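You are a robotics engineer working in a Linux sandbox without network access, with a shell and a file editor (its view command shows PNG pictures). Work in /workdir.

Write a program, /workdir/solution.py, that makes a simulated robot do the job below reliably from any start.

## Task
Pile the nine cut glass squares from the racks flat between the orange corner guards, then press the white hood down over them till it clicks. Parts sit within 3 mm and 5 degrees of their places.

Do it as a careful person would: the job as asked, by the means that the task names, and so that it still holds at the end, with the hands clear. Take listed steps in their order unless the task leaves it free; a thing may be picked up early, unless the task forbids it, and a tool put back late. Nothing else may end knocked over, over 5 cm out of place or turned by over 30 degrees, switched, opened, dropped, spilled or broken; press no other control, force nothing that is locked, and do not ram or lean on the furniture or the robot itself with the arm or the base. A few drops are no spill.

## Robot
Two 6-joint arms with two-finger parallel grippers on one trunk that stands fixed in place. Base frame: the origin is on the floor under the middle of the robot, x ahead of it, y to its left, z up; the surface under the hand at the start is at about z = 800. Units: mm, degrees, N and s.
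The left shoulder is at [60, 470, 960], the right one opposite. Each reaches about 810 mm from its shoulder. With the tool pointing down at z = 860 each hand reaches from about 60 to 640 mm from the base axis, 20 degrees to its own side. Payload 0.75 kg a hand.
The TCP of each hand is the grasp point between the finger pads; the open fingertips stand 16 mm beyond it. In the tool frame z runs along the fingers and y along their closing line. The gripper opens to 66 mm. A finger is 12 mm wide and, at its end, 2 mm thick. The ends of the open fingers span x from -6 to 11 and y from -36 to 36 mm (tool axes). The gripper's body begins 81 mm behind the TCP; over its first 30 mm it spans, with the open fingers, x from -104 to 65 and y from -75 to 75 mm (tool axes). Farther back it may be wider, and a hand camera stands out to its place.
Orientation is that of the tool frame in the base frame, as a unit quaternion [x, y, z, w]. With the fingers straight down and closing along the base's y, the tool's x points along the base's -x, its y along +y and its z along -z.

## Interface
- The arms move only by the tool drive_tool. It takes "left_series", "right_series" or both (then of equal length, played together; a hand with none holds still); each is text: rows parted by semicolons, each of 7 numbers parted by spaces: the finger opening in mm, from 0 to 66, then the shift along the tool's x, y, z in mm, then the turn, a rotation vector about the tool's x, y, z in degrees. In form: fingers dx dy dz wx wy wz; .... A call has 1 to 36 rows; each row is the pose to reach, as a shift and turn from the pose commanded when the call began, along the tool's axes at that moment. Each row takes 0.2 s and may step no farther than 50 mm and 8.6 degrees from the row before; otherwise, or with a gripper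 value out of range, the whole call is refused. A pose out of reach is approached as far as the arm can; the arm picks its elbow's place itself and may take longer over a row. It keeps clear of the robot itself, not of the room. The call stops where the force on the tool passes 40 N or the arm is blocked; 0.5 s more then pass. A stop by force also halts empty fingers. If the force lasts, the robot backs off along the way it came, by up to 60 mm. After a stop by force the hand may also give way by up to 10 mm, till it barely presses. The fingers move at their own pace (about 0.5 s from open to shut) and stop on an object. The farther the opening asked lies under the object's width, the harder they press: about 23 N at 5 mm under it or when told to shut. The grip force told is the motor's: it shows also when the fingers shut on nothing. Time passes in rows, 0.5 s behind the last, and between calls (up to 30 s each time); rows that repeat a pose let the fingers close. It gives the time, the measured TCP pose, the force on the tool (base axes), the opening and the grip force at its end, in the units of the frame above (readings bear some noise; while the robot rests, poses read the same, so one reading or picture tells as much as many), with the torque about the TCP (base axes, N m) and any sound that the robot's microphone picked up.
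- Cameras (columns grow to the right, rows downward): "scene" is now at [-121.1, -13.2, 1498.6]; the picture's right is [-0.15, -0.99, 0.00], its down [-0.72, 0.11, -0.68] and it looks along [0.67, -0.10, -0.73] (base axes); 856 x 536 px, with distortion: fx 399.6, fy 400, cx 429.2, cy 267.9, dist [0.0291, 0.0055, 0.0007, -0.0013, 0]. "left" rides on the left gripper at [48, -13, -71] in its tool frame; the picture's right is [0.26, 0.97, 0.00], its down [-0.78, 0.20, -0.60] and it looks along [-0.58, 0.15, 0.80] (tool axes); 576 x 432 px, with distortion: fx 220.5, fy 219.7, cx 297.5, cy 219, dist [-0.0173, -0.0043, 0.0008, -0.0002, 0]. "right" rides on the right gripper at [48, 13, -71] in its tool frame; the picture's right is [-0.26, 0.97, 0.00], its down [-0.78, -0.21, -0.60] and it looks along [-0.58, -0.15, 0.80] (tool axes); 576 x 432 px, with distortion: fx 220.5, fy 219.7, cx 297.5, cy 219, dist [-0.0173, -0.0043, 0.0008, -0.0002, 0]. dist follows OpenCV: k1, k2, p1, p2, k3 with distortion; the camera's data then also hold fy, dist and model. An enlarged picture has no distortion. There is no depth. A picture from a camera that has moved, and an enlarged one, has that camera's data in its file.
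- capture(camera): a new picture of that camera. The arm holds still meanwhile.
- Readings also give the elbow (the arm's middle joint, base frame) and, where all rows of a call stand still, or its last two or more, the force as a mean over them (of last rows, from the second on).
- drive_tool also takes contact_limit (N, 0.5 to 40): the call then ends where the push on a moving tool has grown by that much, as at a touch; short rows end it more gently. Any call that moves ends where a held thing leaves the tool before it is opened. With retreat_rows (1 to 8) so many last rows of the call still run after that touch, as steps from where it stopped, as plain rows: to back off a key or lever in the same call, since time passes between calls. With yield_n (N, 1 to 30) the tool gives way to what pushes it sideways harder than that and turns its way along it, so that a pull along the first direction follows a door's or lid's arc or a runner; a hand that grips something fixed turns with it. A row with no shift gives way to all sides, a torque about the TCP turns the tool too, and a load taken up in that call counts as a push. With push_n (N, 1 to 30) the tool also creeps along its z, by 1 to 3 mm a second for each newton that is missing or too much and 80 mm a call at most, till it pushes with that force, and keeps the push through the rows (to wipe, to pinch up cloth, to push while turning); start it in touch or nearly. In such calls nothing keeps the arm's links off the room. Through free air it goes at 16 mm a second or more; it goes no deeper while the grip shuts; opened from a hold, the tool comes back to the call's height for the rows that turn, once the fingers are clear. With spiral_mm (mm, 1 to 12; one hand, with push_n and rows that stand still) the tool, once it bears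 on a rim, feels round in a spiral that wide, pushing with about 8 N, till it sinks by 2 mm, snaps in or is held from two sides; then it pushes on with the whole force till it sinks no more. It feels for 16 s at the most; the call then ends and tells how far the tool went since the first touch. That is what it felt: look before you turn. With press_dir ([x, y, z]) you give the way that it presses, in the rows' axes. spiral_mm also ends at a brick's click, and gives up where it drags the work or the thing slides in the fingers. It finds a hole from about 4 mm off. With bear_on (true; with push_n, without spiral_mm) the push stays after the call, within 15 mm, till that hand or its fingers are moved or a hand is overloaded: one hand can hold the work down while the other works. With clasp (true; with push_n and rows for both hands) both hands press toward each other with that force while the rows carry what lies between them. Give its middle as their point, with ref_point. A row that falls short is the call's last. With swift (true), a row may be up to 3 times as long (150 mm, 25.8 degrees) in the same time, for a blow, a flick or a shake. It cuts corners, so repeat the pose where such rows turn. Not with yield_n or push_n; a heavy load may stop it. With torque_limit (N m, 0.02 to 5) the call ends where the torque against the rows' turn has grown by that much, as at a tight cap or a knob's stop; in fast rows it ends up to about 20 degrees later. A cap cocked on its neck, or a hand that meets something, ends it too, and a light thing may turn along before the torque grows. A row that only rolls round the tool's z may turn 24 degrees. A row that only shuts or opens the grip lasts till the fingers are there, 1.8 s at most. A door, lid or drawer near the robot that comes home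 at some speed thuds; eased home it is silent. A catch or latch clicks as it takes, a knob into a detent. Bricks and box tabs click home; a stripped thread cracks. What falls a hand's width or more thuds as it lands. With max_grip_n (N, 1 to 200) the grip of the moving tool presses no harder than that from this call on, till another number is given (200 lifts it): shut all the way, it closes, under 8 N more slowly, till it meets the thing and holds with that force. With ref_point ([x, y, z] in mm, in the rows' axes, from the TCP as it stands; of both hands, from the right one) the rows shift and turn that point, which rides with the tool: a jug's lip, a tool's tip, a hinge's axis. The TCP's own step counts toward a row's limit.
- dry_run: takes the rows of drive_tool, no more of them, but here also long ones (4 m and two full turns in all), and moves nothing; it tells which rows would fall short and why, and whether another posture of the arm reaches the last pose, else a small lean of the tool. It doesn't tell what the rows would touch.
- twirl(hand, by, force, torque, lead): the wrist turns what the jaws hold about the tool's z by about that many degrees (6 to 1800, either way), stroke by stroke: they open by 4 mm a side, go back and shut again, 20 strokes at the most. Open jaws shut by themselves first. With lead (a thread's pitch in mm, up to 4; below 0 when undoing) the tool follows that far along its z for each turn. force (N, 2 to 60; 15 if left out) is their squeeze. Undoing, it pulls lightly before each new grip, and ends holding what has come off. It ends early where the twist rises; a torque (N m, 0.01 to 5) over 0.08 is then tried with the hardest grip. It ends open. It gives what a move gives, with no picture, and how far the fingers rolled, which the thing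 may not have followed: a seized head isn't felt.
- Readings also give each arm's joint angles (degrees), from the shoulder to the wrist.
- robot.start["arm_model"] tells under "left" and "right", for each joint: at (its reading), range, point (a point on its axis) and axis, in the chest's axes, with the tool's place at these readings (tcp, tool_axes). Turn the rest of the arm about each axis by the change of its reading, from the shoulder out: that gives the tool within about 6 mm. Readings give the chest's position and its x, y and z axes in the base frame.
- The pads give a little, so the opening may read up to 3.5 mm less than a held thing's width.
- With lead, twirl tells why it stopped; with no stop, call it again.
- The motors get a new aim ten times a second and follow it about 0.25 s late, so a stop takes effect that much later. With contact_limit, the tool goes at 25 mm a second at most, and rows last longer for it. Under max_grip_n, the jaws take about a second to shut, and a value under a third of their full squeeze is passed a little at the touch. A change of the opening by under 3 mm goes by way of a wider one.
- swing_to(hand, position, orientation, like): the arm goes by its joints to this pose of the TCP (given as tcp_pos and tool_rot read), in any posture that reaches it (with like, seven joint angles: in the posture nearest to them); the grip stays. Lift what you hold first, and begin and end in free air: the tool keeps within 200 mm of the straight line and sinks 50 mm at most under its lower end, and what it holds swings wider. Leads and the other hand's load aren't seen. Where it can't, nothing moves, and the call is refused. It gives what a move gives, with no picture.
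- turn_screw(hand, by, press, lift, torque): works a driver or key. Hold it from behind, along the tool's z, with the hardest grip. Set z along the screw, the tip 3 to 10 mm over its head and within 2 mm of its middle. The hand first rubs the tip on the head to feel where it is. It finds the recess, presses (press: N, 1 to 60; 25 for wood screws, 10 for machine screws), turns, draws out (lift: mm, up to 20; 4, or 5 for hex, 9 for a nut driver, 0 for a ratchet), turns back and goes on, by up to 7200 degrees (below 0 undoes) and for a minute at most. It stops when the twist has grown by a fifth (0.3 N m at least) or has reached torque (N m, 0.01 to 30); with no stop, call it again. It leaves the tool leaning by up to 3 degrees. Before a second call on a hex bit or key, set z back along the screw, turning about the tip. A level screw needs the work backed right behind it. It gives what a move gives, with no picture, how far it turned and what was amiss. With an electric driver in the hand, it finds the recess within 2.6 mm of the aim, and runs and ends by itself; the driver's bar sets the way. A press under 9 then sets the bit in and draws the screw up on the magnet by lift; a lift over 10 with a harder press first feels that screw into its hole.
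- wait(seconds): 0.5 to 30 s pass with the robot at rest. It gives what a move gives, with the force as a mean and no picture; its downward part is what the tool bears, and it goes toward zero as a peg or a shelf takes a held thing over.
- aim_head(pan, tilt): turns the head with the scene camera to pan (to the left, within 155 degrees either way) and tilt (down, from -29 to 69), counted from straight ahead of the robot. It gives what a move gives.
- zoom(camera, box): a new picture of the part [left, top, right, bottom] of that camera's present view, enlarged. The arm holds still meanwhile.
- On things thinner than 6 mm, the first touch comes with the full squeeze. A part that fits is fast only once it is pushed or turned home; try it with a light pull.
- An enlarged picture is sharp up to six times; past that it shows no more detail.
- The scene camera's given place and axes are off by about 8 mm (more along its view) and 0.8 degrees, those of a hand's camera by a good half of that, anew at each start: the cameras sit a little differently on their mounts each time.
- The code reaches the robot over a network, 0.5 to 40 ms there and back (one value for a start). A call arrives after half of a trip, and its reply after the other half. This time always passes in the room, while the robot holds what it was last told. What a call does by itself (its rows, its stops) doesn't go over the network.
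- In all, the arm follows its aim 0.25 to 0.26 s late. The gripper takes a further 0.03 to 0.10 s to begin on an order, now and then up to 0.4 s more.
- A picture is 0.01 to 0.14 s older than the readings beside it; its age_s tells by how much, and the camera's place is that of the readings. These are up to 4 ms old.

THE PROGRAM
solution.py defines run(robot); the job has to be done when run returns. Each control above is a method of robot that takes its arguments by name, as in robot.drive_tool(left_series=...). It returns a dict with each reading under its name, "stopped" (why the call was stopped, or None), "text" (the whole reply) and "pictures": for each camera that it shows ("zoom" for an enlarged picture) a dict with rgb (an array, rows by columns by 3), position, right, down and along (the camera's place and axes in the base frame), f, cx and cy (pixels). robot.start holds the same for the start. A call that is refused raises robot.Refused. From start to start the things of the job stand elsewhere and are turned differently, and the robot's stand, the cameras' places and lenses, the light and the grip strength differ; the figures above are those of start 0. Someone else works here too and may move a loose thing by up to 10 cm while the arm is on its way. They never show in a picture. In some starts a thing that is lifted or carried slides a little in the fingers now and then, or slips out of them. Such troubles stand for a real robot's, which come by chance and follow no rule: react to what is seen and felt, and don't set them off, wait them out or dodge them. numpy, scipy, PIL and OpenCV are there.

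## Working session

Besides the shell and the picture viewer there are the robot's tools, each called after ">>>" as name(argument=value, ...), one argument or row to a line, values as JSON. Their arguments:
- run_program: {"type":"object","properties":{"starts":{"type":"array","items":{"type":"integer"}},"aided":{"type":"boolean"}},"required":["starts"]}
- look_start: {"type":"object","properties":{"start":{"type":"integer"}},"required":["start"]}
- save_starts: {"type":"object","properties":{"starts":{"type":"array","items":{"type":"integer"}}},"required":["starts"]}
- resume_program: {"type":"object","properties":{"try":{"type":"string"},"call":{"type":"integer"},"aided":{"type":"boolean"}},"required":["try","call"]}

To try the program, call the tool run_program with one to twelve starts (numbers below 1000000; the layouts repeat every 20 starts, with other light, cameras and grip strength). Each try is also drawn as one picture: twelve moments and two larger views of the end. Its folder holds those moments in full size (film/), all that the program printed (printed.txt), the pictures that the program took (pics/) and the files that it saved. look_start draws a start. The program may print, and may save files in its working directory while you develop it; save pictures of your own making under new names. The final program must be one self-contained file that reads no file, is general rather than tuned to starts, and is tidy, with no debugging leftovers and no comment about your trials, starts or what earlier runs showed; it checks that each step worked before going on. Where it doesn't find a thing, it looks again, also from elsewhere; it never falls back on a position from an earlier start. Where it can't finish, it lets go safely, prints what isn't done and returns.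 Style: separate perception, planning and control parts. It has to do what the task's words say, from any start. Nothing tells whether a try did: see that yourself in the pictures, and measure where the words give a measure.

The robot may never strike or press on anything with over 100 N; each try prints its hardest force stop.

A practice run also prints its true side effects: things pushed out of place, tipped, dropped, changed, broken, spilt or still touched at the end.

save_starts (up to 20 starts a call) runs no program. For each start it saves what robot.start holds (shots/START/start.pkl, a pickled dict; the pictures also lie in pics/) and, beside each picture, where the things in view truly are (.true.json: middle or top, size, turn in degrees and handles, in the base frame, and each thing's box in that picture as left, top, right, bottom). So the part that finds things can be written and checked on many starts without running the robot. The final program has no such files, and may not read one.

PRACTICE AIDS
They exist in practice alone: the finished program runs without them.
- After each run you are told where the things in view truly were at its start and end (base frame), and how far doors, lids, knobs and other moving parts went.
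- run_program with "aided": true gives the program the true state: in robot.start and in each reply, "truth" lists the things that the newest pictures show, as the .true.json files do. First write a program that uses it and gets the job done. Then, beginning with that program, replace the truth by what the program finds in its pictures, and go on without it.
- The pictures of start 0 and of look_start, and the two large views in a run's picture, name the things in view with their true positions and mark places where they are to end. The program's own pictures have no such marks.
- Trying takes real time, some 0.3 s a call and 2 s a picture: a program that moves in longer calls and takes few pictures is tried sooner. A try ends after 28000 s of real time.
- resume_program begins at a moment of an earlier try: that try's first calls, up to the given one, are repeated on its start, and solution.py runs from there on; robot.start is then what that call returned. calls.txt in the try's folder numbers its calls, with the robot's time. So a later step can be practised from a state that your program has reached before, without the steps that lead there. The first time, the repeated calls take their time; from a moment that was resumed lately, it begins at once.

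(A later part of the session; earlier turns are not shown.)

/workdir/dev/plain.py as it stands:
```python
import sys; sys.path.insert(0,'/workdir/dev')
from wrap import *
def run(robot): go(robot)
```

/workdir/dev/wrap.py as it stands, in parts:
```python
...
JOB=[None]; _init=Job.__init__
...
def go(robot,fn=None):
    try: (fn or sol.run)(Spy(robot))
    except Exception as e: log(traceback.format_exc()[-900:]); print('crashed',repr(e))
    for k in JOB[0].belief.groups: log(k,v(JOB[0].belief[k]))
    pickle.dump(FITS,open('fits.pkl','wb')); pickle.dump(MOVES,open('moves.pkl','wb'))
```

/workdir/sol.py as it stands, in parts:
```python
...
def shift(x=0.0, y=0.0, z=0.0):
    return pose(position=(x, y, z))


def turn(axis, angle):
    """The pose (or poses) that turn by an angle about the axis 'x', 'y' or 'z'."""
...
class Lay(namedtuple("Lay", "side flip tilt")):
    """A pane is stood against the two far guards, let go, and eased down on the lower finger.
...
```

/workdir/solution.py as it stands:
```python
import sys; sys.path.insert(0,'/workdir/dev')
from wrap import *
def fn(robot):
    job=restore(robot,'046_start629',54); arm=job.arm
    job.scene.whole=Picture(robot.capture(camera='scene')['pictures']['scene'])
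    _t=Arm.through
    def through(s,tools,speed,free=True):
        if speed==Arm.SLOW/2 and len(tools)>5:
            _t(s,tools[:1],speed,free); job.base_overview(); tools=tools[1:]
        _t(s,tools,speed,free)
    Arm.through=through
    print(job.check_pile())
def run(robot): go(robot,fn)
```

```bash
cd /workdir && cat > dev/faults3.py <<'P'
import sys; sys.path.insert(0,'/workdir/dev')
from wrap import *
_low=Lay.lowering
def lowering(s,base,held,floor):
    way=_low(s,base,held,floor)
    if sys._getframe(1).f_code.co_name!='lay_pane': return way
    b=[8,-8,7,-7,7,-7,6,-6,6,0][JOB[0].room.piled-1]
    return np.array([shift(*b*min(1,(k+1)/3)*(base@turn('z',s.side))[:3,1])@w for k,w in enumerate(way)])
Lay.lowering=lowering
def run(robot): go(robot)
P
cp dev/faults3.py solution.py
```

```text
(no output)
```

>>> run_program(
  starts=[629,603,616,638],
)

```text
start 629: the program ran to its end; ended at 847 s after 388 calls; force stops 0; side effects: none; picture: runs/050_start629/film.png
truly, at the start (base frame, mm): square packing base middle [570.0, 161.0, 858.0], turned 26.0 degrees; cut glass square middle [406.0, 339.0, 871.0], turned -92.0 degrees; cut glass square middle [442.0, 338.0, 871.0], turned -92.0 degrees; cut glass square middle [478.0, 337.0, 871.0], turned -92.0 degrees; cut glass square middle [514.0, 335.0, 871.0], turned -92.0 degrees; cut glass square middle [550.0, 334.0, 871.0], turned -92.0 degrees; cut glass square middle [586.0, 333.0, 871.0], turned -92.0 degrees; cut glass square middle [366.0, -60.0, 871.0], turned -92.0 degrees; cut glass square middle [402.0, -61.0, 871.0], turned -92.0 degrees; cut glass square middle [438.0, -62.0, 871.0], turned -92.0 degrees; white packing hood middle [553.0, -31.0,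 855.0], turned 163.0 degrees; first square of the single glass strip middle [352.0, -297.0, 802.0], turned -91.0 degrees; packing board middle [489.0, 136.0, 818.0], turned -92.0 degrees; top square of the stack middle [725.0, 365.0, 973.0], turned -89.0 degrees; stacked glass square middle [724.0, 367.0, 963.0], turned -90.0 degrees; stacked glass square middle [727.0, 365.0, 968.0], turned -90.0 degrees
truly, at the end (base frame, mm): square packing base middle [572.0, 160.0, 858.0], turned 27.0 degrees; white packing hood middle [572.0, 160.0, 888.0], turned -153.0 degrees; single glass square middle [358.0, -467.0, 802.0], turned -83.0 degrees; first square of the single glass strip middle [352.0, -297.0, 802.0], turned -91.0 degrees; second square of the single glass strip middle [461.0, -299.0, 802.0], turned -91.0 degrees
86 reseating
344 Setback: the hood does not go over the guards.
371 Setback: the hood has not clicked.
388 Done: the panes lie flat between the guards and the hood has clicked home.

start 603: the program ran to its end; ended at 688 s after 321 calls; force stops 0; side effects: none; picture: runs/050_start603/film.png
truly, at the start (base frame, mm): square packing base middle [361.0, 146.0, 858.0], turned -117.0 degrees; cut glass square middle [299.0, 331.0, 871.0], turned -91.0 degrees; cut glass square middle [335.0, 330.0, 871.0], turned -91.0 degrees; cut glass square middle [371.0, 329.0, 871.0], turned -91.0 degrees; cut glass square middle [407.0, 328.0, 871.0], turned -91.0 degrees; cut glass square middle [443.0, 327.0, 871.0], turned -91.0 degrees; cut glass square middle [479.0, 326.0, 871.0], turned -91.0 degrees; cut glass square middle [263.0, -68.0, 871.0], turned -91.0 degrees; cut glass square middle [299.0, -69.0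, 871.0], turned -91.0 degrees; cut glass square middle [335.0, -70.0, 871.0], turned -91.0 degrees; white packing hood middle [454.0, -68.0, 855.0], turned -91.0 degrees; top square of the stack middle [625.0, 366.0, 973.0], turned -89.0 degrees; stacked glass square middle [624.0, 367.0, 963.0], turned -90.0 degrees; stacked glass square middle [627.0, 365.0, 968.0], turned -90.0 degrees; stacked glass square middle [624.0, 366.0, 958.0], turned -90.0 degrees; stacked glass square middle [624.0, 364.0, 953.0], turned -89.0 degrees
truly, at the end (base frame, mm): square packing base middle [361.0, 146.0, 858.0], turned -117.0 degrees; white packing hood middle [361.0, 146.0, 888.0], turned -28.0 degrees; single glass square middle [258.0, -467.0, 802.0], turned -83.0 degrees; top square of the stack middle [625.0, 366.0, 973.0], turned -89.0 degrees; stacked glass square middle [624.0, 367.0, 963.0], turned -90.0 degrees; stacked glass square middle [627.0, 365.0, 968.0], turned -90.0 degrees; stacked glass square middle [624.0, 366.0, 958.0], turned -90.0 degrees; stacked glass square middle [624.0, 364.0, 953.0], turned -89.0 degrees; stacked glass square middle [624.0, 365.0, 948.0], turned -89.0 degrees; stacked glass square middle [624.0, 366.0, 943.0], turned -89.0 degrees; stacked glass square middle [622.0, 365.0, 938.0], turned -89.0 degrees; stacked glass square middle [623.0, 366.0, 933.0], turned -89.0 degrees; first square of the single glass strip middle [252.0, -297.0, 802.0], turned -91.0 degrees; second square of the single glass strip middle [361.0, -299.0, 802.0], turned -91.0 degrees; tenth square from the top of the stack middle [623.0, 366.0, 928.0], turned -89.0 degrees; stacked glass square middle [622.0, 365.0, 923.0], turned -89.0 degrees
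321 Done: the panes lie flat between the guards and the hood has clicked home.

start 616: the program ran to its end; ended at 642 s after 306 calls; force stops 0; side effects: none; picture: runs/050_start616/film.png
truly, at the start (base frame, mm): square packing base middle [463.0, 34.0, 858.0], turned -1.0 degrees; cut glass square middle [285.0, 180.0, 871.0], turned -90.0 degrees; cut glass square middle [321.0, 180.0, 871.0], turned -90.0 degrees; cut glass square middle [357.0, 180.0, 871.0], turned -90.0 degrees; cut glass square middle [393.0, 180.0, 871.0], turned -90.0 degrees; cut glass square middle [429.0, 180.0, 871.0], turned -90.0 degrees; cut glass square middle [465.0, 180.0, 871.0], turned -90.0 degrees; cut glass square middle [259.0, -220.0, 871.0], turned -90.0 degrees; cut glass square middle [295.0, -220.0, 871.0], turned -90.0 degrees; cut glass square middle [331.0, -220.0, 871.0], turned -90.0 degrees; white packing hood middle [452.0, -260.0, 855.0], turned -78.0 degrees; packing board middle [375.0, -20.0, 818.0], turned -90.0 degrees; top square of the stack middle [625.0, 265.0, 973.0], turned -89.0 degrees; stacked glass square middle [624.0, 267.0, 963.0], turned -90.0 degrees; stacked glass square middle [627.0, 265.0, 968.0], turned -90.0 degrees; stacked glass square middle [624.0, 266.0, 958.0], turned -90.0 degrees
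truly, at the end (base frame, mm): square packing base middle [464.0, 34.0, 858.0], turned -1.0 degrees; cut glass square middle [465.0, 33.0, 856.0], turned -91.0 degrees; cut glass square middle [462.0, 33.0, 861.0], turned -91.0 degrees; cut glass square middle [464.0, 33.0, 866.0], turned -91.0 degrees; cut glass square middle [462.0, 33.0, 871.0], turned -91.0 degrees; cut glass square middle [464.0, 33.0, 876.0], turned -91.0 degrees; cut glass square middle [465.0, 34.0, 881.0], turned -91.0 degrees; white packing hood middle [464.0, 34.0, 888.0], turned -91.0 degrees; single glass square middle [258.0, -567.0, 802.0], turned -83.0 degrees; first square of the single glass strip middle [252.0, -397.0, 802.0], turned -91.0 degrees; second square of the single glass strip middle [361.0, -399.0, 802.0], turned -91.0 degrees; third square of the single glass strip middle [470.0, -401.0, 802.0], turned -91.0 degrees
306 Done: the panes lie flat between the guards and the hood has clicked home.

start 638: the program ran to its end; ended at 683 s after 331 calls; force stops 0; side effects: none; picture: runs/050_start638/film.png
truly, at the start (base frame, mm): square packing base middle [577.0, -31.0, 858.0], turned -3.0 degrees; cut glass square middle [375.0, 119.0, 871.0], turned -90.0 degrees; cut glass square middle [411.0, 119.0, 871.0], turned -90.0 degrees; cut glass square middle [447.0, 119.0, 871.0], turned -90.0 degrees; cut glass square middle [483.0, 120.0, 871.0], turned -90.0 degrees; cut glass square middle [519.0, 120.0, 871.0], turned -90.0 degrees; cut glass square middle [555.0, 120.0, 871.0], turned -90.0 degrees; cut glass square middle [352.0, -281.0, 871.0], turned -90.0 degrees; cut glass square middle [388.0, -281.0, 871.0], turned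 -90.0 degrees; cut glass square middle [424.0, -281.0, 871.0], turned -90.0 degrees; white packing hood middle [556.0, -240.0, 855.0], turned -117.0 degrees; packing board middle [466.0, -80.0, 818.0], turned -90.0 degrees
truly, at the end (base frame, mm): square packing base middle [577.0, -30.0, 858.0], turned -3.0 degrees; cut glass square middle [579.0, -30.0, 856.0], turned -93.0 degrees; cut glass square middle [576.0, -30.0, 876.0], turned -93.0 degrees; cut glass square middle [578.0, -31.0, 881.0], turned -93.0 degrees; cut glass square middle [578.0, -31.0, 886.0], turned -93.0 degrees; cut glass square middle [578.0, -30.0, 891.0], turned -93.0 degrees; cut glass square middle [578.0, -31.0, 896.0], turned -3.0 degrees; cut glass square middle [578.0, -30.0, 861.0], turned -93.0 degrees; cut glass square middle [578.0, -31.0, 866.0], turned -93.0 degrees; cut glass square middle [578.0, -30.0, 871.0], turned -93.0 degrees; white packing hood middle [578.0, -30.0, 888.0], turned -93.0 degrees; first square of the single glass strip middle [352.0, -497.0, 802.0], turned -91.0 degrees; single glass square middle [358.0, -667.0, 802.0], turned -83.0 degrees; second square of the single glass strip middle [461.0, -499.0, 802.0], turned -91.0 degrees; third square of the single glass strip middle [570.0, -501.0, 802.0], turned -91.0 degrees
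331 Done: the panes lie flat between the guards and the hood has clicked home.
```

```bash
cd /workdir && awk '$1>=318' runs/050_start629/log.txt | cut -c1-170 | head -90; awk '$1>=76 && $1<=100' runs/050_start629/log.txt | cut -c1-170 | head -30
```

```text
319 base [-1.6 -1.9 -0.6 -0.2 0.1 -0.2] sup 0.92/157 z2 5 prior [1.3 1.1 1.3 0.3 0.3 0.4] 0.3s
321 hood [2.0 1.3 -0.3 -0.0 0.1 0.1] sup 0.80/192 z2 5 prior [1.0 1.0 1.4 0.3 0.3 0.3] 0.2s
322 settle 1 moves, miss 1.7
323 hood [0.4 -0.0 -1.0 -0.1 0.1 -0.1] sup 1.00/135 z2 2 prior [0.8 0.8 1.1 0.3 0.3 0.3] 0.3s
324 settle 1 moves, miss 0.4
325 grip 0 28.0
327 hood [-0.5 -0.3 -1.3 -0.5 0.4 0.0] sup 0.99/136 z2 1 prior [2.0 2.0 2.0 2.0 2.0 2.0] 0.3s
327 hood [-0.5 -0.4 -1.4 -0.5 0.2 0.1] sup 0.99/136 z2 0 prior [4.0 4.0 7.0 2.0 2.0 4.0] 0.6s
327 hood [-0.5 -0.4 -1.4 -0.5 0.3 0.0] sup 0.99/136 z2 0 prior [9.0 9.0 6.0 9.0 9.0 12.0] 0.7s
327 held change [-0.7 -0.6 -1.3 -0.5 0.4 0.0] in base [-104.9 -162.6 124.4]
329 base [0.4 0.3 0.2 0.0 0.1 0.0] sup 0.97/199 z2 1 prior [0.8 0.6 0.8 0.3 0.3 0.3] 0.7s
332 settle 3 moves, miss 1.1
333 hood [-0.3 -0.3 -1.4 -0.3 0.5 0.1] sup 0.99/138 z2 1 prior [2.0 2.0 2.0 2.0 2.0 2.0] 0.2s
333 hood [-0.3 -0.3 -1.5 -0.3 0.3 0.1] sup 0.99/136 z2 0 prior [4.0 4.0 7.0 2.0 2.0 4.0] 0.4s
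333 hood [-0.3 -0.3 -1.5 -0.3 0.4 0.1] sup 0.99/137 z2 0 prior [9.0 9.0 6.0 9.0 9.0 12.0] 0.8s
333 held change [0.2 0.2 -0.1 0.2 0.1 0.1] in base [0.4 0.6 105.8]
333 base [0.0 0.0 0.0 0.0 0.0 0.0] sup 0.00/0 z2 0 prior [0.9 0.8 1.1 0.3 0.3 0.3] 0.1s
334 contact move, off [0.5 -1.3 8.4] 0.5 deg op 27.8 24.2
335 contact move, off [-0.3 1.3 -0.1] 0.1 deg op 27.8 23.9
338 settle 3 moves, miss 1.1
339 hood [-1.8 2.9 -1.0 2.4 1.3 0.4] sup 0.99/135 z2 5 prior [2.0 2.0 2.0 2.0 2.0 2.0] 0.2s
339 hood [-1.8 2.9 -1.1 2.3 1.1 0.3] sup 0.99/135 z2 2 prior [4.0 4.0 7.0 2.0 2.0 4.0] 0.5s
339 hood [-1.9 2.9 -0.7 2.5 1.8 0.4] sup 0.99/136 z2 0 prior [9.0 9.0 6.0 9.0 9.0 12.0] 0.6s
339 held change [-1.9 4.5 0.4 2.6 0.8 0.3] in base [-4.2 1.0 106.7]
339 base [0.0 0.0 0.0 0.0 0.0 0.0] sup 0.00/0 z2 0 prior [0.9 0.9 1.2 0.3 0.3 0.3] 0.1s
340 settle 1 moves, miss 0.7
341 hood [-1.8 2.8 -1.0 2.4 1.2 0.4] sup 0.99/135 z2 5 prior [2.0 2.0 2.0 2.0 2.0 2.0] 0.2s
341 hood [-1.8 2.9 -1.1 2.3 1.2 0.4] sup 0.99/135 z2 2 prior [4.0 4.0 7.0 2.0 2.0 4.0] 0.4s
341 hood [-1.9 2.9 -0.8 2.4 1.7 0.4] sup 0.99/135 z2 0 prior [9.0 9.0 6.0 9.0 9.0 12.0] 0.5s
341 held change [0.1 -0.0 -0.0 -0.0 -0.0 0.1] in base [-2.5 -3.0 105.6]
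341 base [0.0 0.0 0.0 0.0 0.0 0.0] sup 0.00/0 z2 0 prior [1.0 1.0 1.3 0.3 0.3 0.3] 0.1s
342 contact move, off [1.5 0.8 3.5] 0.6 deg op 27.7 23.8
343 contact move, off [3.6 1.1 19.8] 2.0 deg op 27.6 24.2
344 contact move, off [4.2 1.0 30.8] 2.8 deg op 27.5 23.9
344 SAID Setback: the hood does not go over the guards.
345 contact move, off [-0.5 1.1 -2.1] 0.2 deg op 27.5 24.3
348 hood [-4.5 7.0 -0.3 6.9 2.0 0.2] sup 0.98/136 z2 30 prior [2.0 2.0 2.0 2.0 2.0 2.0] 3.4s
348 hood [-4.6 7.2 -0.1 6.8 2.2 0.0] sup 0.98/135 z2 17 prior [4.0 4.0 7.0 2.0 2.0 4.0] 0.4s
348 hood [-4.7 7.2 0.6 7.0 3.5 0.2] sup 0.98/136 z2 2 prior [9.0 9.0 6.0 9.0 9.0 12.0] 0.4s
348 held change [-5.6 4.0 0.7 4.5 0.7 -0.2] in base [-25.9 411.6 297.9]
351 base [-0.0 -0.0 -0.0 0.0 0.0 -0.1] sup 0.91/170 z2 0 prior [20.5 20.2 0.8 0.3 0.3 3.0] 0.8s
354 base [-0.3 0.0 -0.2 0.0 0.1 0.0] sup 0.94/197 z2 0 prior [1.1 0.7 0.8 0.3 0.3 0.3] 0.9s
357 settle 3 moves, miss 0.8
358 hood [1.6 3.3 1.5 2.4 -0.6 1.6] sup 0.98/139 z2 6 prior [2.0 2.0 2.0 2.0 2.0 2.0] 0.2s
358 hood [1.6 3.3 1.6 2.4 -0.3 1.6] sup 0.97/138 z2 3 prior [4.0 4.0 7.0 2.0 2.0 4.0] 0.4s
358 hood [1.6 3.3 1.5 2.5 -0.5 1.7] sup 0.98/139 z2 0 prior [9.0 9.0 6.0 9.0 9.0 12.0] 0.4s
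358 held change [1.8 4.5 1.5 2.4 -0.6 1.6] in base [2.0 3.8 107.9]
358 base [0.0 0.0 0.0 0.0 0.0 0.0] sup 0.00/0 z2 0 prior [3.2 2.9 4.0 0.6 0.4 0.5] 0.1s
361 settle 3 moves, miss 1.1
362 hood [1.6 3.3 1.4 2.4 -0.6 1.6] sup 1.00/139 z2 6 prior [2.0 2.0 2.0 2.0 2.0 2.0] 0.5s
362 hood [1.6 3.3 1.6 2.4 -0.4 1.6] sup 1.00/138 z2 3 prior [4.0 4.0 7.0 2.0 2.0 4.0] 0.3s
362 hood [1.6 3.3 1.4 2.5 -0.7 1.6] sup 1.00/139 z2 0 prior [9.0 9.0 6.0 9.0 9.0 12.0] 0.5s
362 held change [0.0 -0.0 -0.0 -0.0 -0.1 -0.0] in base [-0.9 -0.1 105.8]
362 base [0.0 0.0 0.0 0.0 0.0 0.0] sup 0.00/0 z2 0 prior [3.2 2.9 4.1 0.6 0.4 0.5] 0.1s
363 contact move, off [-0.7 -0.4 0.5] 0.2 deg op 27.0 23.9
364 contact move, off [-0.4 -0.2 2.2] 0.4 deg op 27.0 24.0
365 contact move, off [1.0 -1.1 14.5] 1.5 deg op 27.0 24.0
366 contact move, off [1.3 -1.3 22.2] 2.1 deg op 27.0 24.1
368 grip 66.0 66.2
369 contact move, off [-0.5 -0.8 1.4] 0.2 deg op 66.2 0.0
371 SAID Setback: the hood has not clicked.
372 grip 66.0 66.2
375 hood [0.9 -0.1 1.0 0.1 -0.8 0.5] sup 0.88/575 z2 1 prior [2.0 2.0 3.0 1.0 1.0 1.0] 1.4s
379 settle 1 moves, miss 1.2
380 grip 0 27.4
381 contact move, off [-0.6 -0.2 0.9] 0.2 deg op 27.4 24.4
382 drive_tool heard snap
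382 contact move, off [-0.6 -0.2 7.6] 0.3 deg op 27.4 24.1
384 grip 66.0 65.9
385 contact move, off [-0.4 -0.4 -0.4] 0.3 deg op 65.9 0.1
388 hood [1.0 -0.4 -0.1 0.1 -0.8 0.3] sup 0.89/574 z2 1 prior [2.0 2.0 3.0 1.0 1.0 1.0] 0.9s
388 SAID Done: the panes lie flat between the guards and the hood has clicked home.
level [808.9]
board [495.3 133.4 0.0 -0.0 0.0 -2.3]
base [578.8 156.5 -0.0 0.0 0.0 26.7]
hood [557.3 -36.4 1.4 0.0 -0.3 -17.1]
76 grip 10.0 10.4
77 contact move, off [0.3 -0.9 -2.5] 0.3 deg op 10.4 0.1
78 grip 66.0 65.8
79 contact move, off [1.7 -0.6 2.8] 0.4 deg op 65.5 0.0
80 contact move, off [2.0 -1.1 4.8] 0.6 deg op 66.0 0.0
81 contact move, off [3.1 0.2 1.3] 0.4 deg op 66.0 0.1
84 base [0.3 -0.2 -0.3 0.0 0.2 -0.0] sup 0.96/283 z2 1 prior [1.8 1.7 1.1 0.3 0.3 0.8] 0.9s
84 pile [-0.3 0.1 -4.3 0.1 -0.3 -0.3] sup 0.48/118 z2 3 prior [0.8 0.8 3.0 0.4 0.4 0.7] 0.8s
84 pile [-0.2 0.1 -3.8 0.3 -1.1 -0.0] sup 0.53/119 z2 2 prior [0.8 0.8 3.0 2.5 2.5 0.7] 0.7s
86 base [-0.0 -0.0 -0.1 0.0 0.2 -0.0] sup 0.95/285 z2 0 prior [1.8 1.7 1.0 0.3 0.3 0.8] 0.6s
86 pile [-0.3 0.1 -4.3 0.1 -0.3 -0.3] sup 0.47/118 z2 3 prior [0.8 0.8 3.0 0.4 0.4 0.7] 0.4s
86 pile [-0.2 0.2 -3.8 0.3 -1.1 0.0] sup 0.52/119 z2 2 prior [0.8 0.8 3.0 2.5 2.5 0.7] 0.3s
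86 SAID reseating
89 base [0.7 -0.9 0.1 0.0 0.1 -0.0] sup 0.93/175 z2 1 prior [1.2 1.1 1.2 0.3 0.3 0.4] 0.3s
96 settle 6 moves, miss 2.2
98 contact move, off [0.4 -0.9 2.8] 0.5 deg op 65.4 0.2
99 contact move, off [0.6 -1.0 3.9] 0.4 deg op 65.4 0.1
100 contact move, off [0.0 -0.1 -0.3] 0.1 deg op 65.9 0.0
```

```bash
cd /workdir && cp dev/plain.py solution.py; awk 'length>120' sol.py | wc -l; cat dev/odd.py
```

```text
0
"""Only what is unusual in each run, plus extreme values."""
import sys,re,glob,numpy as np
for f in sorted(sum((glob.glob('/workdir/runs/%s*/log.txt'%a) for a in sys.argv[1:]),[])):
    out=[]; piles=[]; T=[]; misses=[]; up=[]; tilts=[]
    num=lambda s:[float(x) for x in re.search(r'\[([^\]]*)\]',s).group(1).split()]
    for l in open(f):
        w=l.split()
        if len(w)<2 or not w[0].isdigit(): continue
        if w[1]=='pile': piles.append((num(l)[2],float(re.search(r'sup (\S+)/',l).group(1)),np.hypot(*num(l)[3:5])))
        elif w[1]=='LAY': tilts+=re.findall(r'tilt=(\d+)',l)
        elif w[1]=='TRUE-believed': T.append(num(l))
        elif w[1]=='settle': misses.append(float(w[-1]))
        elif w[1]=='contact':
            o=num(l); op=float(w[-2])
            if op<7 and o[2]>4.4: out.append('%s:up%.0f'%(w[0],o[2]))
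        elif w[1]=='held':
            o=num(l)
            if max(map(abs,o[:3]))>3.5 or max(map(abs,o[3:]))>2.5: out.append('%s:H%s'%(w[0],str([round(x) for x in o]).replace(' ','')))
        elif w[1] in('base','hood','rack','finger'):
            s=re.search(r'sup (\S+)/(\d+)',l)
            if float(s.group(1))<0.66 and int(s.group(2))>0: out.append('%s:%s?%s/%s'%(w[0],w[1],s.group(1),s.group(2)))
        elif (w[1]=='SAID' and 'Done' not in l) or 'STOP' in l or 'heard' in l and 'snap' not in l: out.append('<%s>'%l.strip()[:70].replace('SAID ',''))
    p=np.array(piles).reshape(-1,3)
    print(f.split('/')[-2],'pile z %.1f..%.1f sup>=%.2f tilt<=%.1f'%(p[:,0].min(),p[:,0].max(),p[:,1].min(),p[:,2].max()) if len(p) else '','err',np.abs(T).max(axis=0) if T else '','miss %.1f'%max(misses,default=0),'tilt',min(tilts,default=0),' '.join(out))
```

>>> run_program(
  starts=[700,701,702,704,705,706,707,708,709,710,712,718],
)

```text
start 700: the program ran to its end; ended at 673 s after 321 calls; force stops 0; side effects: none; picture: runs/051_start700/film.png
truly, at the start (base frame, mm): square packing base middle [436.0, -11.0, 858.0], turned 171.0 degrees; cut glass square middle [294.0, 144.0, 871.0], turned -90.0 degrees; cut glass square middle [330.0, 143.0, 871.0], turned -90.0 degrees; cut glass square middle [366.0, 143.0, 871.0], turned -90.0 degrees; cut glass square middle [402.0, 143.0, 871.0], turned -90.0 degrees; cut glass square middle [438.0, 143.0, 871.0], turned -90.0 degrees; cut glass square middle [474.0, 143.0, 871.0], turned -90.0 degrees; cut glass square middle [265.0, -256.0, 871.0], turned -90.0 degrees; cut glass square middle [301.0, -256.0, 871.0], turned -90.0 degrees; cut glass square middle [337.0, -257.0, 871.0],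 turned -90.0 degrees; white packing hood middle [461.0, -233.0, 855.0], turned 150.0 degrees; packing board middle [382.0, -57.0, 818.0], turned -90.0 degrees; leaflet middle [677.0, -84.0, 933.0], turned -86.0 degrees; second square of the single glass strip middle [361.0, -449.0, 802.0], turned -91.0 degrees; first square of the single glass strip middle [252.0, -447.0, 802.0], turned -91.0 degrees; third square of the single glass strip middle [470.0, -451.0, 802.0], turned -91.0 degrees
truly, at the end (base frame, mm): square packing base middle [436.0, -11.0, 858.0], turned 171.0 degrees; cut glass square middle [437.0, -12.0, 856.0], turned -99.0 degrees; cut glass square middle [435.0, -12.0, 861.0], turned -99.0 degrees; cut glass square middle [435.0, -11.0, 866.0], turned -99.0 degrees; cut glass square middle [436.0, -11.0, 871.0], turned -100.0 degrees; cut glass square middle [436.0, -11.0, 876.0], turned -99.0 degrees; cut glass square middle [437.0, -12.0, 881.0], turned -99.0 degrees; white packing hood middle [436.0, -11.0, 888.0], turned 170.0 degrees; second square of the single glass strip middle [361.0, -449.0, 802.0], turned -91.0 degrees; first square of the single glass strip middle [252.0, -447.0, 802.0], turned -91.0 degrees; single glass square middle [258.0, -617.0, 802.0], turned -83.0 degrees; third square of the single glass strip middle [470.0, -451.0, 802.0], turned -91.0 degrees; fourth square of the single glass strip middle [579.0, -452.0, 802.0], turned -91.0 degrees
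321 Done: the panes lie flat between the guards and the hood has clicked home.

start 701: the program ran to its end; ended at 725 s after 335 calls; force stops 0; side effects: none; picture: runs/051_start701/film.png
truly, at the start (base frame, mm): square packing base middle [456.0, 107.0, 858.0], turned 159.0 degrees; cut glass square middle [391.0, 278.0, 871.0], turned -90.0 degrees; cut glass square middle [427.0, 279.0, 871.0], turned -90.0 degrees; cut glass square middle [463.0, 279.0, 871.0], turned -90.0 degrees; cut glass square middle [499.0, 279.0, 871.0], turned -90.0 degrees; cut glass square middle [535.0, 279.0, 871.0], turned -90.0 degrees; cut glass square middle [571.0, 279.0, 871.0], turned -90.0 degrees; cut glass square middle [366.0, -122.0, 871.0], turned -90.0 degrees; cut glass square middle [402.0, -122.0, 871.0], turned -90.0 degrees; cut glass square middle [438.0, -121.0, 871.0], turned -90.0 degrees; white packing hood middle [557.0, -116.0, 855.0], turned -90.0 degrees; packing board middle [481.0, 79.0, 818.0], turned -90.0 degrees; first square of the single glass strip middle [352.0, -347.0, 802.0], turned -91.0 degrees; second square of the single glass strip middle [461.0, -349.0, 802.0], turned -91.0 degrees; top square of the stack middle [725.0, 315.0, 973.0], turned -89.0 degrees; stacked glass square middle [724.0, 317.0, 963.0], turned -90.0 degrees
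truly, at the end (base frame, mm): square packing base middle [457.0, 107.0, 858.0], turned 159.0 degrees; cut glass square middle [457.0, 105.0, 856.0], turned -111.0 degrees; cut glass square middle [458.0, 107.0, 861.0], turned -111.0 degrees; cut glass square middle [457.0, 108.0, 866.0], turned -112.0 degrees; cut glass square middle [458.0, 107.0, 871.0], turned -111.0 degrees; cut glass square middle [456.0, 106.0, 876.0], turned -21.0 degrees; cut glass square middle [458.0, 107.0, 881.0], turned -111.0 degrees; white packing hood middle [457.0, 107.0, 888.0], turned -111.0 degrees; single glass square middle [358.0, -517.0, 802.0], turned -83.0 degrees; first square of the single glass strip middle [352.0, -347.0, 802.0], turned -91.0 degrees; second square of the single glass strip middle [461.0, -349.0, 802.0], turned -91.0 degrees
258 Setback: the board is not where it was.
335 Done: the panes lie flat between the guards and the hood has clicked home.

start 702: the program ran to its end; ended at 710 s after 323 calls; force stops 0; side effects: none; picture: runs/051_start702/film.png
truly, at the start (base frame, mm): square packing base middle [465.0, -92.0, 858.0], turned -30.0 degrees; cut glass square middle [348.0, 130.0, 871.0], turned -90.0 degrees; cut glass square middle [384.0, 130.0, 871.0], turned -90.0 degrees; cut glass square middle [420.0, 130.0, 871.0], turned -90.0 degrees; cut glass square middle [456.0, 130.0, 871.0], turned -90.0 degrees; cut glass square middle [492.0, 130.0, 871.0], turned -90.0 degrees; cut glass square middle [528.0, 130.0, 871.0], turned -90.0 degrees; cut glass square middle [322.0, -270.0, 871.0], turned -90.0 degrees; cut glass square middle [358.0, -270.0, 871.0], turned -90.0 degrees; cut glass square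 middle [394.0, -270.0, 871.0], turned -90.0 degrees; white packing hood middle [513.0, -265.0, 855.0], turned -90.0 degrees; packing board middle [438.0, -70.0, 818.0], turned -90.0 degrees; first square of the single glass strip middle [302.0, -447.0, 802.0], turned -91.0 degrees; second square of the single glass strip middle [411.0, -449.0, 802.0], turned -91.0 degrees
truly, at the end (base frame, mm): square packing base middle [466.0, -92.0, 858.0], turned -30.0 degrees; cut glass square middle [467.0, -92.0, 856.0], turned -120.0 degrees; cut glass square middle [465.0, -92.0, 861.0], turned -120.0 degrees; cut glass square middle [465.0, -91.0, 866.0], turned -120.0 degrees; cut glass square middle [466.0, -92.0, 886.0], turned 60.0 degrees; cut glass square middle [466.0, -91.0, 891.0], turned 60.0 degrees; cut glass square middle [467.0, -93.0, 896.0], turned -120.0 degrees; cut glass square middle [467.0, -93.0, 871.0], turned -120.0 degrees; cut glass square middle [466.0, -93.0, 876.0], turned -30.0 degrees; cut glass square middle [467.0, -91.0, 881.0], turned -30.0 degrees; white packing hood middle [466.0, -92.0, 888.0], turned -120.0 degrees; first square of the single glass strip middle [302.0, -447.0, 802.0], turned -91.0 degrees; single glass square middle [308.0, -617.0, 802.0], turned -83.0 degrees; second square of the single glass strip middle [411.0, -449.0, 802.0], turned -91.0 degrees; third square of the single glass strip middle [520.0, -451.0, 802.0], turned -91.0 degrees
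323 Done: the panes lie flat between the guards and the hood has clicked home.

start 704: the program ran to its end; ended at 786 s after 366 calls; force stops 0; side effects: none; picture: runs/051_start704/film.png
truly, at the start (base frame, mm): square packing base middle [457.0, -72.0, 858.0], turned 138.0 degrees; cut glass square middle [288.0, 110.0, 871.0], turned -89.0 degrees; cut glass square middle [324.0, 111.0, 871.0], turned -89.0 degrees; cut glass square middle [360.0, 112.0, 871.0], turned -89.0 degrees; cut glass square middle [396.0, 113.0, 871.0], turned -89.0 degrees; cut glass square middle [432.0, 114.0, 871.0], turned -89.0 degrees; cut glass square middle [468.0, 115.0, 871.0], turned -89.0 degrees; cut glass square middle [273.0, -290.0, 871.0], turned -89.0 degrees; cut glass square middle [309.0, -290.0, 871.0], turned -89.0 degrees; cut glass square middle [345.0, -289.0, 871.0], turned -89.0 degrees; white packing hood middle [459.0, -308.0, 855.0], turned -106.0 degrees; packing board middle [383.0, -88.0, 818.0], turned -89.0 degrees; top square of the stack middle [625.0, 165.0, 973.0], turned -89.0 degrees; stacked glass square middle [624.0, 167.0, 963.0], turned -90.0 degrees; stacked glass square middle [627.0, 165.0, 968.0], turned -90.0 degrees; stacked glass square middle [624.0, 166.0, 958.0], turned -90.0 degrees
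truly, at the end (base frame, mm): square packing base middle [458.0, -71.0, 858.0], turned 138.0 degrees; cut glass square middle [459.0, -72.0, 871.0], turned -132.0 degrees; cut glass square middle [458.0, -71.0, 876.0], turned -132.0 degrees; cut glass square middle [458.0, -72.0, 881.0], turned 48.0 degrees; cut glass square middle [459.0, -71.0, 886.0], turned -132.0 degrees; cut glass square middle [459.0, -72.0, 891.0], turned 48.0 degrees; cut glass square middle [459.0, -72.0, 896.0], turned -132.0 degrees; cut glass square middle [459.0, -71.0, 856.0], turned -42.0 degrees; cut glass square middle [458.0, -73.0, 861.0], turned -42.0 degrees; cut glass square middle [459.0, -71.0, 866.0], turned -42.0 degrees; white packing hood middle [458.0, -71.0, 888.0], turned -132.0 degrees; first square of the single glass strip middle [252.0, -497.0, 802.0], turned -91.0 degrees; second square of the single glass strip middle [361.0, -499.0, 802.0], turned -91.0 degrees; single glass square middle [258.0, -667.0, 802.0], turned -83.0 degrees; third square of the single glass strip middle [470.0, -501.0, 802.0], turned -91.0 degrees; fourth square of the single glass strip middle [579.0, -502.0, 802.0], turned -91.0 degrees
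366 Done: the panes lie flat between the guards and the hood has clicked home.

start 705: the program ran to its end; ended at 683 s after 312 calls; force stops 0; side effects: none; picture: runs/051_start705/film.png
truly, at the start (base frame, mm): square packing base middle [502.0, 118.0, 858.0], turned -60.0 degrees; cut glass square middle [393.0, 302.0, 871.0], turned -89.0 degrees; cut glass square middle [429.0, 302.0, 871.0], turned -89.0 degrees; cut glass square middle [465.0, 303.0, 871.0], turned -89.0 degrees; cut glass square middle [501.0, 303.0, 871.0], turned -89.0 degrees; cut glass square middle [537.0, 304.0, 871.0], turned -89.0 degrees; cut glass square middle [573.0, 304.0, 871.0], turned -89.0 degrees; cut glass square middle [372.0, -99.0, 871.0], turned -89.0 degrees; cut glass square middle [408.0, -98.0, 871.0], turned -89.0 degrees; cut glass square middle [444.0, -98.0, 871.0], turned -89.0 degrees; white packing hood middle [563.0, -91.0, 855.0], turned -89.0 degrees; single glass square middle [358.0, -467.0, 802.0], turned -83.0 degrees; first square of the left glass strip middle [606.0, -638.0, 802.0], turned -90.0 degrees; first square of the middle glass strip middle [606.0, -748.0, 802.0], turned -90.0 degrees; first square of the right glass strip middle [607.0, -858.0, 802.0], turned -90.0 degrees; packing board middle [486.0, 103.0, 818.0], turned -89.0 degrees
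truly, at the end (base frame, mm): square packing base middle [503.0, 118.0, 858.0], turned -60.0 degrees; cut glass square middle [502.0, 117.0, 856.0], turned -60.0 degrees; cut glass square middle [502.0, 118.0, 861.0], turned -60.0 degrees; cut glass square middle [503.0, 120.0, 866.0], turned -60.0 degrees; cut glass square middle [502.0, 117.0, 871.0], turned -150.0 degrees; cut glass square middle [502.0, 118.0, 876.0], turned -60.0 degrees; cut glass square middle [503.0, 119.0, 881.0], turned -60.0 degrees; cut glass square middle [503.0, 119.0, 891.0], turned -60.0 degrees; cut glass square middle [504.0, 119.0, 896.0], turned 120.0 degrees; white packing hood middle [503.0, 118.0, 888.0], turned -60.0 degrees; single glass square middle [358.0, -467.0, 802.0], turned -83.0 degrees; first square of the single glass strip middle [352.0, -297.0, 802.0], turned -91.0 degrees; second square of the single glass strip middle [461.0, -299.0, 802.0], turned -91.0 degrees
312 Done: the panes lie flat between the guards and the hood has clicked home.

start 706: the program ran to its end; ended at 685 s after 324 calls; force stops 0; side effects: none; picture: runs/051_start706/film.png
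truly, at the start (base frame, mm): square packing base middle [409.0, -43.0, 858.0], turned 16.0 degrees; cut glass square middle [282.0, 183.0, 871.0], turned -89.0 degrees; cut glass square middle [318.0, 183.0, 871.0], turned -89.0 degrees; cut glass square middle [354.0, 184.0, 871.0], turned -89.0 degrees; cut glass square middle [390.0, 184.0, 871.0], turned -89.0 degrees; cut glass square middle [426.0, 184.0, 871.0], turned -89.0 degrees; cut glass square middle [462.0, 185.0, 871.0], turned -89.0 degrees; cut glass square middle [260.0, -217.0, 871.0], turned -89.0 degrees; cut glass square middle [296.0, -217.0, 871.0], turned -89.0 degrees; cut glass square middle [332.0, -217.0, 871.0], turned -89.0 degrees; white packing hood middle [451.0, -210.0, 855.0], turned -89.0 degrees; packing board middle [374.0, -16.0, 818.0], turned -89.0 degrees; top square of the stack middle [625.0, 266.0, 973.0], turned -89.0 degrees; stacked glass square middle [624.0, 267.0, 963.0], turned -90.0 degrees; stacked glass square middle [627.0, 265.0, 968.0], turned -90.0 degrees; stacked glass square middle [624.0, 266.0, 958.0], turned -90.0 degrees
truly, at the end (base frame, mm): square packing base middle [411.0, -43.0, 858.0], turned 16.0 degrees; cut glass square middle [411.0, -44.0, 856.0], turned -164.0 degrees; cut glass square middle [412.0, -43.0, 861.0], turned -164.0 degrees; cut glass square middle [412.0, -43.0, 866.0], turned -164.0 degrees; cut glass square middle [411.0, -43.0, 871.0], turned -164.0 degrees; cut glass square middle [411.0, -42.0, 876.0], turned -164.0 degrees; cut glass square middle [409.0, -42.0, 881.0], turned -164.0 degrees; cut glass square middle [412.0, -42.0, 896.0], turned -74.0 degrees; white packing hood middle [411.0, -43.0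, 888.0], turned -74.0 degrees; single glass square middle [258.0, -567.0, 802.0], turned -83.0 degrees; first square of the single glass strip middle [252.0, -397.0, 802.0], turned -91.0 degrees; second square of the single glass strip middle [361.0, -399.0, 802.0], turned -91.0 degrees; third square of the single glass strip middle [470.0, -401.0, 802.0], turned -91.0 degrees; top square of the stack middle [625.0, 266.0, 973.0], turned -89.0 degrees
324 Done: the panes lie flat between the guards and the hood has clicked home.

start 707: the program ran to its end; ended at 654 s after 319 calls; force stops 0; side effects: none; picture: runs/051_start707/film.png
truly, at the start (base frame, mm): square packing base middle [413.0, 11.0, 858.0], turned -137.0 degrees; cut glass square middle [305.0, 183.0, 871.0], turned -92.0 degrees; cut glass square middle [341.0, 182.0, 871.0], turned -92.0 degrees; cut glass square middle [377.0, 180.0, 871.0], turned -92.0 degrees; cut glass square middle [413.0, 179.0, 871.0], turned -92.0 degrees; cut glass square middle [449.0, 178.0, 871.0], turned -92.0 degrees; cut glass square middle [485.0, 177.0, 871.0], turned -92.0 degrees; cut glass square middle [267.0, -216.0, 871.0], turned -92.0 degrees; cut glass square middle [303.0, -217.0, 871.0], turned -92.0 degrees; cut glass square middle [339.0, -219.0, 871.0], turned -92.0 degrees; white packing hood middle [465.0, -227.0, 855.0], turned 138.0 degrees; packing board middle [389.0, -20.0, 818.0], turned -92.0 degrees; leaflet middle [673.0, -95.0, 933.0], turned -90.0 degrees; second square of the single glass strip middle [361.0, -399.0, 802.0], turned -91.0 degrees; first square of the single glass strip middle [252.0, -397.0, 802.0], turned -91.0 degrees; third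 square of the single glass strip middle [470.0, -401.0, 802.0], turned -91.0 degrees
truly, at the end (base frame, mm): square packing base middle [414.0, 11.0, 858.0], turned -137.0 degrees; cut glass square middle [414.0, 10.0, 871.0], turned -137.0 degrees; cut glass square middle [415.0, 11.0, 876.0], turned -137.0 degrees; cut glass square middle [414.0, 10.0, 881.0], turned -137.0 degrees; cut glass square middle [415.0, 11.0, 886.0], turned -137.0 degrees; cut glass square middle [414.0, 10.0, 891.0], turned -137.0 degrees; cut glass square middle [414.0, 10.0, 896.0], turned -137.0 degrees; cut glass square middle [415.0, 12.0, 856.0], turned -47.0 degrees; cut glass square middle [415.0, 11.0, 861.0], turned -47.0 degrees; cut glass square middle [415.0, 11.0, 866.0], turned -47.0 degrees; white packing hood middle [414.0, 11.0, 888.0], turned 133.0 degrees; single glass square middle [258.0, -567.0, 802.0], turned -83.0 degrees; first square of the single glass strip middle [252.0, -397.0, 802.0], turned -91.0 degrees; second square of the single glass strip middle [361.0, -399.0, 802.0], turned -91.0 degrees; third square of the single glass strip middle [470.0, -401.0, 802.0], turned -91.0 degrees; top square of the stack middle [625.0, 266.0, 973.0], turned -89.0 degrees
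319 Done: the panes lie flat between the guards and the hood has clicked home.

start 708: the program ran to its end; ended at 720 s after 357 calls; force stops 0; side effects: none; picture: runs/051_start708/film.png
truly, at the start (base frame, mm): square packing base middle [351.0, -35.0, 858.0], turned 69.0 degrees; cut glass square middle [304.0, 188.0, 871.0], turned -91.0 degrees; cut glass square middle [340.0, 187.0, 871.0], turned -91.0 degrees; cut glass square middle [376.0, 187.0, 871.0], turned -91.0 degrees; cut glass square middle [412.0, 186.0, 871.0], turned -91.0 degrees; cut glass square middle [448.0, 186.0, 871.0], turned -91.0 degrees; cut glass square middle [484.0, 185.0, 871.0], turned -91.0 degrees; cut glass square middle [271.0, -211.0, 871.0], turned -91.0 degrees; cut glass square middle [307.0, -212.0, 871.0], turned -91.0 degrees; cut glass square middle [343.0, -213.0, 871.0], turned -91.0 degrees; white packing hood middle [462.0, -210.0, 855.0], turned -91.0 degrees; packing board middle [390.0, -14.0, 818.0], turned -91.0 degrees; top square of the stack middle [625.0, 266.0, 973.0], turned -89.0 degrees; stacked glass square middle [624.0, 267.0, 963.0], turned -90.0 degrees; stacked glass square middle [627.0, 265.0, 968.0], turned -90.0 degrees; stacked glass square middle [624.0, 266.0, 958.0], turned -90.0 degrees
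truly, at the end (base frame, mm): square packing base middle [352.0, -35.0, 858.0], turned 69.0 degrees; cut glass square middle [353.0, -35.0, 856.0], turned -111.0 degrees; cut glass square middle [352.0, -35.0, 861.0], turned -111.0 degrees; cut glass square middle [352.0, -35.0, 866.0], turned -111.0 degrees; cut glass square middle [352.0, -34.0, 871.0], turned -111.0 degrees; cut glass square middle [352.0, -36.0, 876.0], turned -111.0 degrees; cut glass square middle [353.0, -35.0, 881.0], turned -111.0 degrees; cut glass square middle [353.0, -35.0, 886.0], turned -111.0 degrees; cut glass square middle [353.0, -35.0, 891.0], turned -111.0 degrees; cut glass square middle [351.0, -34.0, 896.0], turned -21.0 degrees; white packing hood middle [352.0, -35.0, 888.0], turned -111.0 degrees; single glass square middle [258.0, -567.0, 802.0], turned -83.0 degrees; first square of the single glass strip middle [252.0, -397.0, 802.0], turned -91.0 degrees; second square of the single glass strip middle [361.0, -399.0, 802.0], turned -91.0 degrees; third square of the single glass strip middle [470.0, -401.0, 802.0], turned -91.0 degrees; top square of the stack middle [625.0, 266.0, 973.0], turned -89.0 degrees
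357 Done: the panes lie flat between the guards and the hood has clicked home.

start 709: the program ran to its end; ended at 702 s after 326 calls; force stops 0; side effects: none; picture: runs/051_start709/film.png
truly, at the start (base frame, mm): square packing base middle [570.0, 162.0, 858.0], turned 26.0 degrees; cut glass square middle [406.0, 339.0, 871.0], turned -92.0 degrees; cut glass square middle [442.0, 338.0, 871.0], turned -92.0 degrees; cut glass square middle [478.0, 337.0, 871.0], turned -92.0 degrees; cut glass square middle [514.0, 336.0, 871.0], turned -92.0 degrees; cut glass square middle [550.0, 334.0, 871.0], turned -92.0 degrees; cut glass square middle [586.0, 333.0, 871.0], turned -92.0 degrees; cut glass square middle [366.0, -60.0, 871.0], turned -92.0 degrees; cut glass square middle [402.0, -61.0, 871.0], turned -92.0 degrees; cut glass square middle [438.0, -62.0, 871.0], turned -92.0 degrees; white packing hood middle [553.0, -31.0, 855.0], turned 163.0 degrees; first square of the single glass strip middle [352.0, -297.0, 802.0], turned -91.0 degrees; packing board middle [489.0, 136.0, 818.0], turned -92.0 degrees; second square of the single glass strip middle [461.0, -299.0, 802.0], turned -91.0 degrees; top square of the stack middle [725.0, 366.0, 973.0], turned -89.0 degrees; stacked glass square middle [724.0, 367.0, 963.0], turned -90.0 degrees
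truly, at the end (base frame, mm): square packing base middle [573.0, 159.0, 858.0], turned 27.0 degrees; white packing hood middle [573.0, 159.0, 888.0], turned -153.0 degrees; single glass square middle [358.0, -467.0, 802.0], turned -83.0 degrees; first square of the single glass strip middle [352.0, -297.0, 802.0], turned -91.0 degrees; second square of the single glass strip middle [461.0, -299.0, 802.0], turned -91.0 degrees
301 Setback: the hood does not go over the guards.
326 Done: the panes lie flat between the guards and the hood has clicked home.

start 710: the program ran to its end; ended at 674 s after 313 calls; force stops 0; side effects: none; picture: runs/051_start710/film.png
truly, at the start (base frame, mm): square packing base middle [386.0, -31.0, 858.0], turned 78.0 degrees; cut glass square middle [353.0, 154.0, 871.0], turned -92.0 degrees; cut glass square middle [389.0, 153.0, 871.0], turned -92.0 degrees; cut glass square middle [425.0, 151.0, 871.0], turned -92.0 degrees; cut glass square middle [461.0, 150.0, 871.0], turned -92.0 degrees; cut glass square middle [497.0, 148.0, 871.0], turned -92.0 degrees; cut glass square middle [533.0, 147.0, 871.0], turned -92.0 degrees; cut glass square middle [311.0, -244.0, 871.0], turned -92.0 degrees; cut glass square middle [347.0, -246.0, 871.0], turned -92.0 degrees; cut glass square middle [383.0, -247.0, 871.0], turned -92.0 degrees; white packing hood middle [520.0, -255.0, 855.0], turned 129.0 degrees; packing board middle [435.0, -49.0, 818.0], turned -92.0 degrees; first square of the single glass strip middle [302.0, -447.0, 802.0], turned -91.0 degrees
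truly, at the end (base frame, mm): square packing base middle [386.0, -31.0, 858.0], turned 78.0 degrees; cut glass square middle [387.0, -31.0, 856.0], turned -102.0 degrees; cut glass square middle [387.0, -31.0, 861.0], turned -102.0 degrees; cut glass square middle [387.0, -32.0, 866.0], turned -102.0 degrees; cut glass square middle [387.0, -31.0, 871.0], turned -102.0 degrees; cut glass square middle [388.0, -31.0, 876.0], turned -102.0 degrees; cut glass square middle [388.0, -32.0, 896.0], turned -102.0 degrees; cut glass square middle [387.0, -31.0, 881.0], turned -12.0 degrees; cut glass square middle [388.0, -31.0, 886.0], turned -12.0 degrees; cut glass square middle [387.0, -31.0, 891.0], turned -12.0 degrees; white packing hood middle [386.0, -31.0, 888.0], turned 168.0 degrees; first square of the single glass strip middle [302.0, -447.0, 802.0], turned -91.0 degrees; single glass square middle [308.0, -617.0, 802.0], turned -83.0 degrees; second square of the single glass strip middle [411.0, -449.0, 802.0], turned -91.0 degrees; third square of the single glass strip middle [520.0, -451.0, 802.0], turned -91.0 degrees
313 Done: the panes lie flat between the guards and the hood has clicked home.

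start 712: the program ran to its end; ended at 676 s after 314 calls; force stops 0; side effects: none; picture: runs/051_start712/film.png
truly, at the start (base frame, mm): square packing base middle [520.0, 118.0, 858.0], turned 157.0 degrees; cut glass square middle [383.0, 319.0, 871.0], turned -89.0 degrees; cut glass square middle [419.0, 320.0, 871.0], turned -89.0 degrees; cut glass square middle [455.0, 320.0, 871.0], turned -89.0 degrees; cut glass square middle [491.0, 320.0, 871.0], turned -89.0 degrees; cut glass square middle [527.0, 321.0, 871.0], turned -89.0 degrees; cut glass square middle [563.0, 321.0, 871.0], turned -89.0 degrees; cut glass square middle [361.0, -81.0, 871.0], turned -89.0 degrees; cut glass square middle [397.0, -81.0, 871.0], turned -89.0 degrees; cut glass square middle [433.0, -80.0, 871.0], turned -89.0 degrees; white packing hood middle [552.0, -74.0, 855.0], turned -89.0 degrees; first square of the single glass strip middle [352.0, -297.0, 802.0], turned -91.0 degrees; packing board middle [475.0, 120.0, 818.0], turned -89.0 degrees; second square of the single glass strip middle [461.0, -299.0, 802.0], turned -91.0 degrees; third square of the single glass strip middle [570.0, -301.0, 802.0], turned -91.0 degrees
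truly, at the end (base frame, mm): square packing base middle [521.0, 117.0, 858.0], turned 157.0 degrees; cut glass square middle [521.0, 116.0, 856.0], turned -113.0 degrees; cut glass square middle [521.0, 116.0, 861.0], turned -113.0 degrees; cut glass square middle [521.0, 116.0, 866.0], turned -113.0 degrees; cut glass square middle [521.0, 116.0, 871.0], turned -113.0 degrees; cut glass square middle [521.0, 116.0, 876.0], turned -113.0 degrees; cut glass square middle [521.0, 118.0, 881.0], turned -113.0 degrees; cut glass square middle [520.0, 118.0, 886.0], turned -22.0 degrees; cut glass square middle [521.0, 116.0, 891.0], turned -23.0 degrees; cut glass square middle [521.0, 118.0, 896.0], turned -22.0 degrees; white packing hood middle [521.0, 117.0, 888.0], turned -113.0 degrees; single glass square middle [358.0, -467.0, 802.0], turned -83.0 degrees; first square of the single glass strip middle [352.0, -297.0, 802.0], turned -91.0 degrees; second square of the single glass strip middle [461.0, -299.0, 802.0], turned -91.0 degrees
314 Done: the panes lie flat between the guards and the hood has clicked home.

start 718: the program ran to its end; ended at 657 s after 316 calls; force stops 0; side effects: none; picture: runs/051_start718/film.png
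truly, at the start (base frame, mm): square packing base middle [577.0, -31.0, 858.0], turned -3.0 degrees; cut glass square middle [375.0, 119.0, 871.0], turned -90.0 degrees; cut glass square middle [411.0, 119.0, 871.0], turned -90.0 degrees; cut glass square middle [447.0, 119.0, 871.0], turned -90.0 degrees; cut glass square middle [483.0, 120.0, 871.0], turned -90.0 degrees; cut glass square middle [519.0, 120.0, 871.0], turned -90.0 degrees; cut glass square middle [555.0, 120.0, 871.0], turned -90.0 degrees; cut glass square middle [352.0, -281.0, 871.0], turned -90.0 degrees; cut glass square middle [388.0, -281.0, 871.0], turned -90.0 degrees; cut glass square middle [424.0, -281.0, 871.0], turned -90.0 degrees; white packing hood middle [556.0, -240.0, 855.0], turned -117.0 degrees; packing board middle [466.0, -80.0, 818.0], turned -90.0 degrees; first square of the single glass strip middle [352.0, -497.0, 802.0], turned -91.0 degrees
truly, at the end (base frame, mm): square packing base middle [578.0, -31.0, 858.0], turned -3.0 degrees; cut glass square middle [577.0, -31.0, 871.0], turned -93.0 degrees; cut glass square middle [578.0, -31.0, 876.0], turned -93.0 degrees; cut glass square middle [576.0, -30.0, 881.0], turned -93.0 degrees; cut glass square middle [577.0, -31.0, 886.0], turned -93.0 degrees; cut glass square middle [577.0, -31.0, 891.0], turned -93.0 degrees; cut glass square middle [578.0, -32.0, 896.0], turned -3.0 degrees; cut glass square middle [578.0, -30.0, 856.0], turned -93.0 degrees; cut glass square middle [579.0, -31.0, 861.0], turned -93.0 degrees; cut glass square middle [579.0, -30.0, 866.0], turned -93.0 degrees; white packing hood middle [578.0, -31.0, 888.0], turned -93.0 degrees; first square of the single glass strip middle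 [352.0, -497.0, 802.0], turned -91.0 degrees; single glass square middle [358.0, -667.0, 802.0], turned -83.0 degrees; second square of the single glass strip middle [461.0, -499.0, 802.0], turned -91.0 degrees; third square of the single glass strip middle [570.0, -501.0, 802.0], turned -91.0 degrees
316 Done: the panes lie flat between the guards and the hood has clicked home.
```

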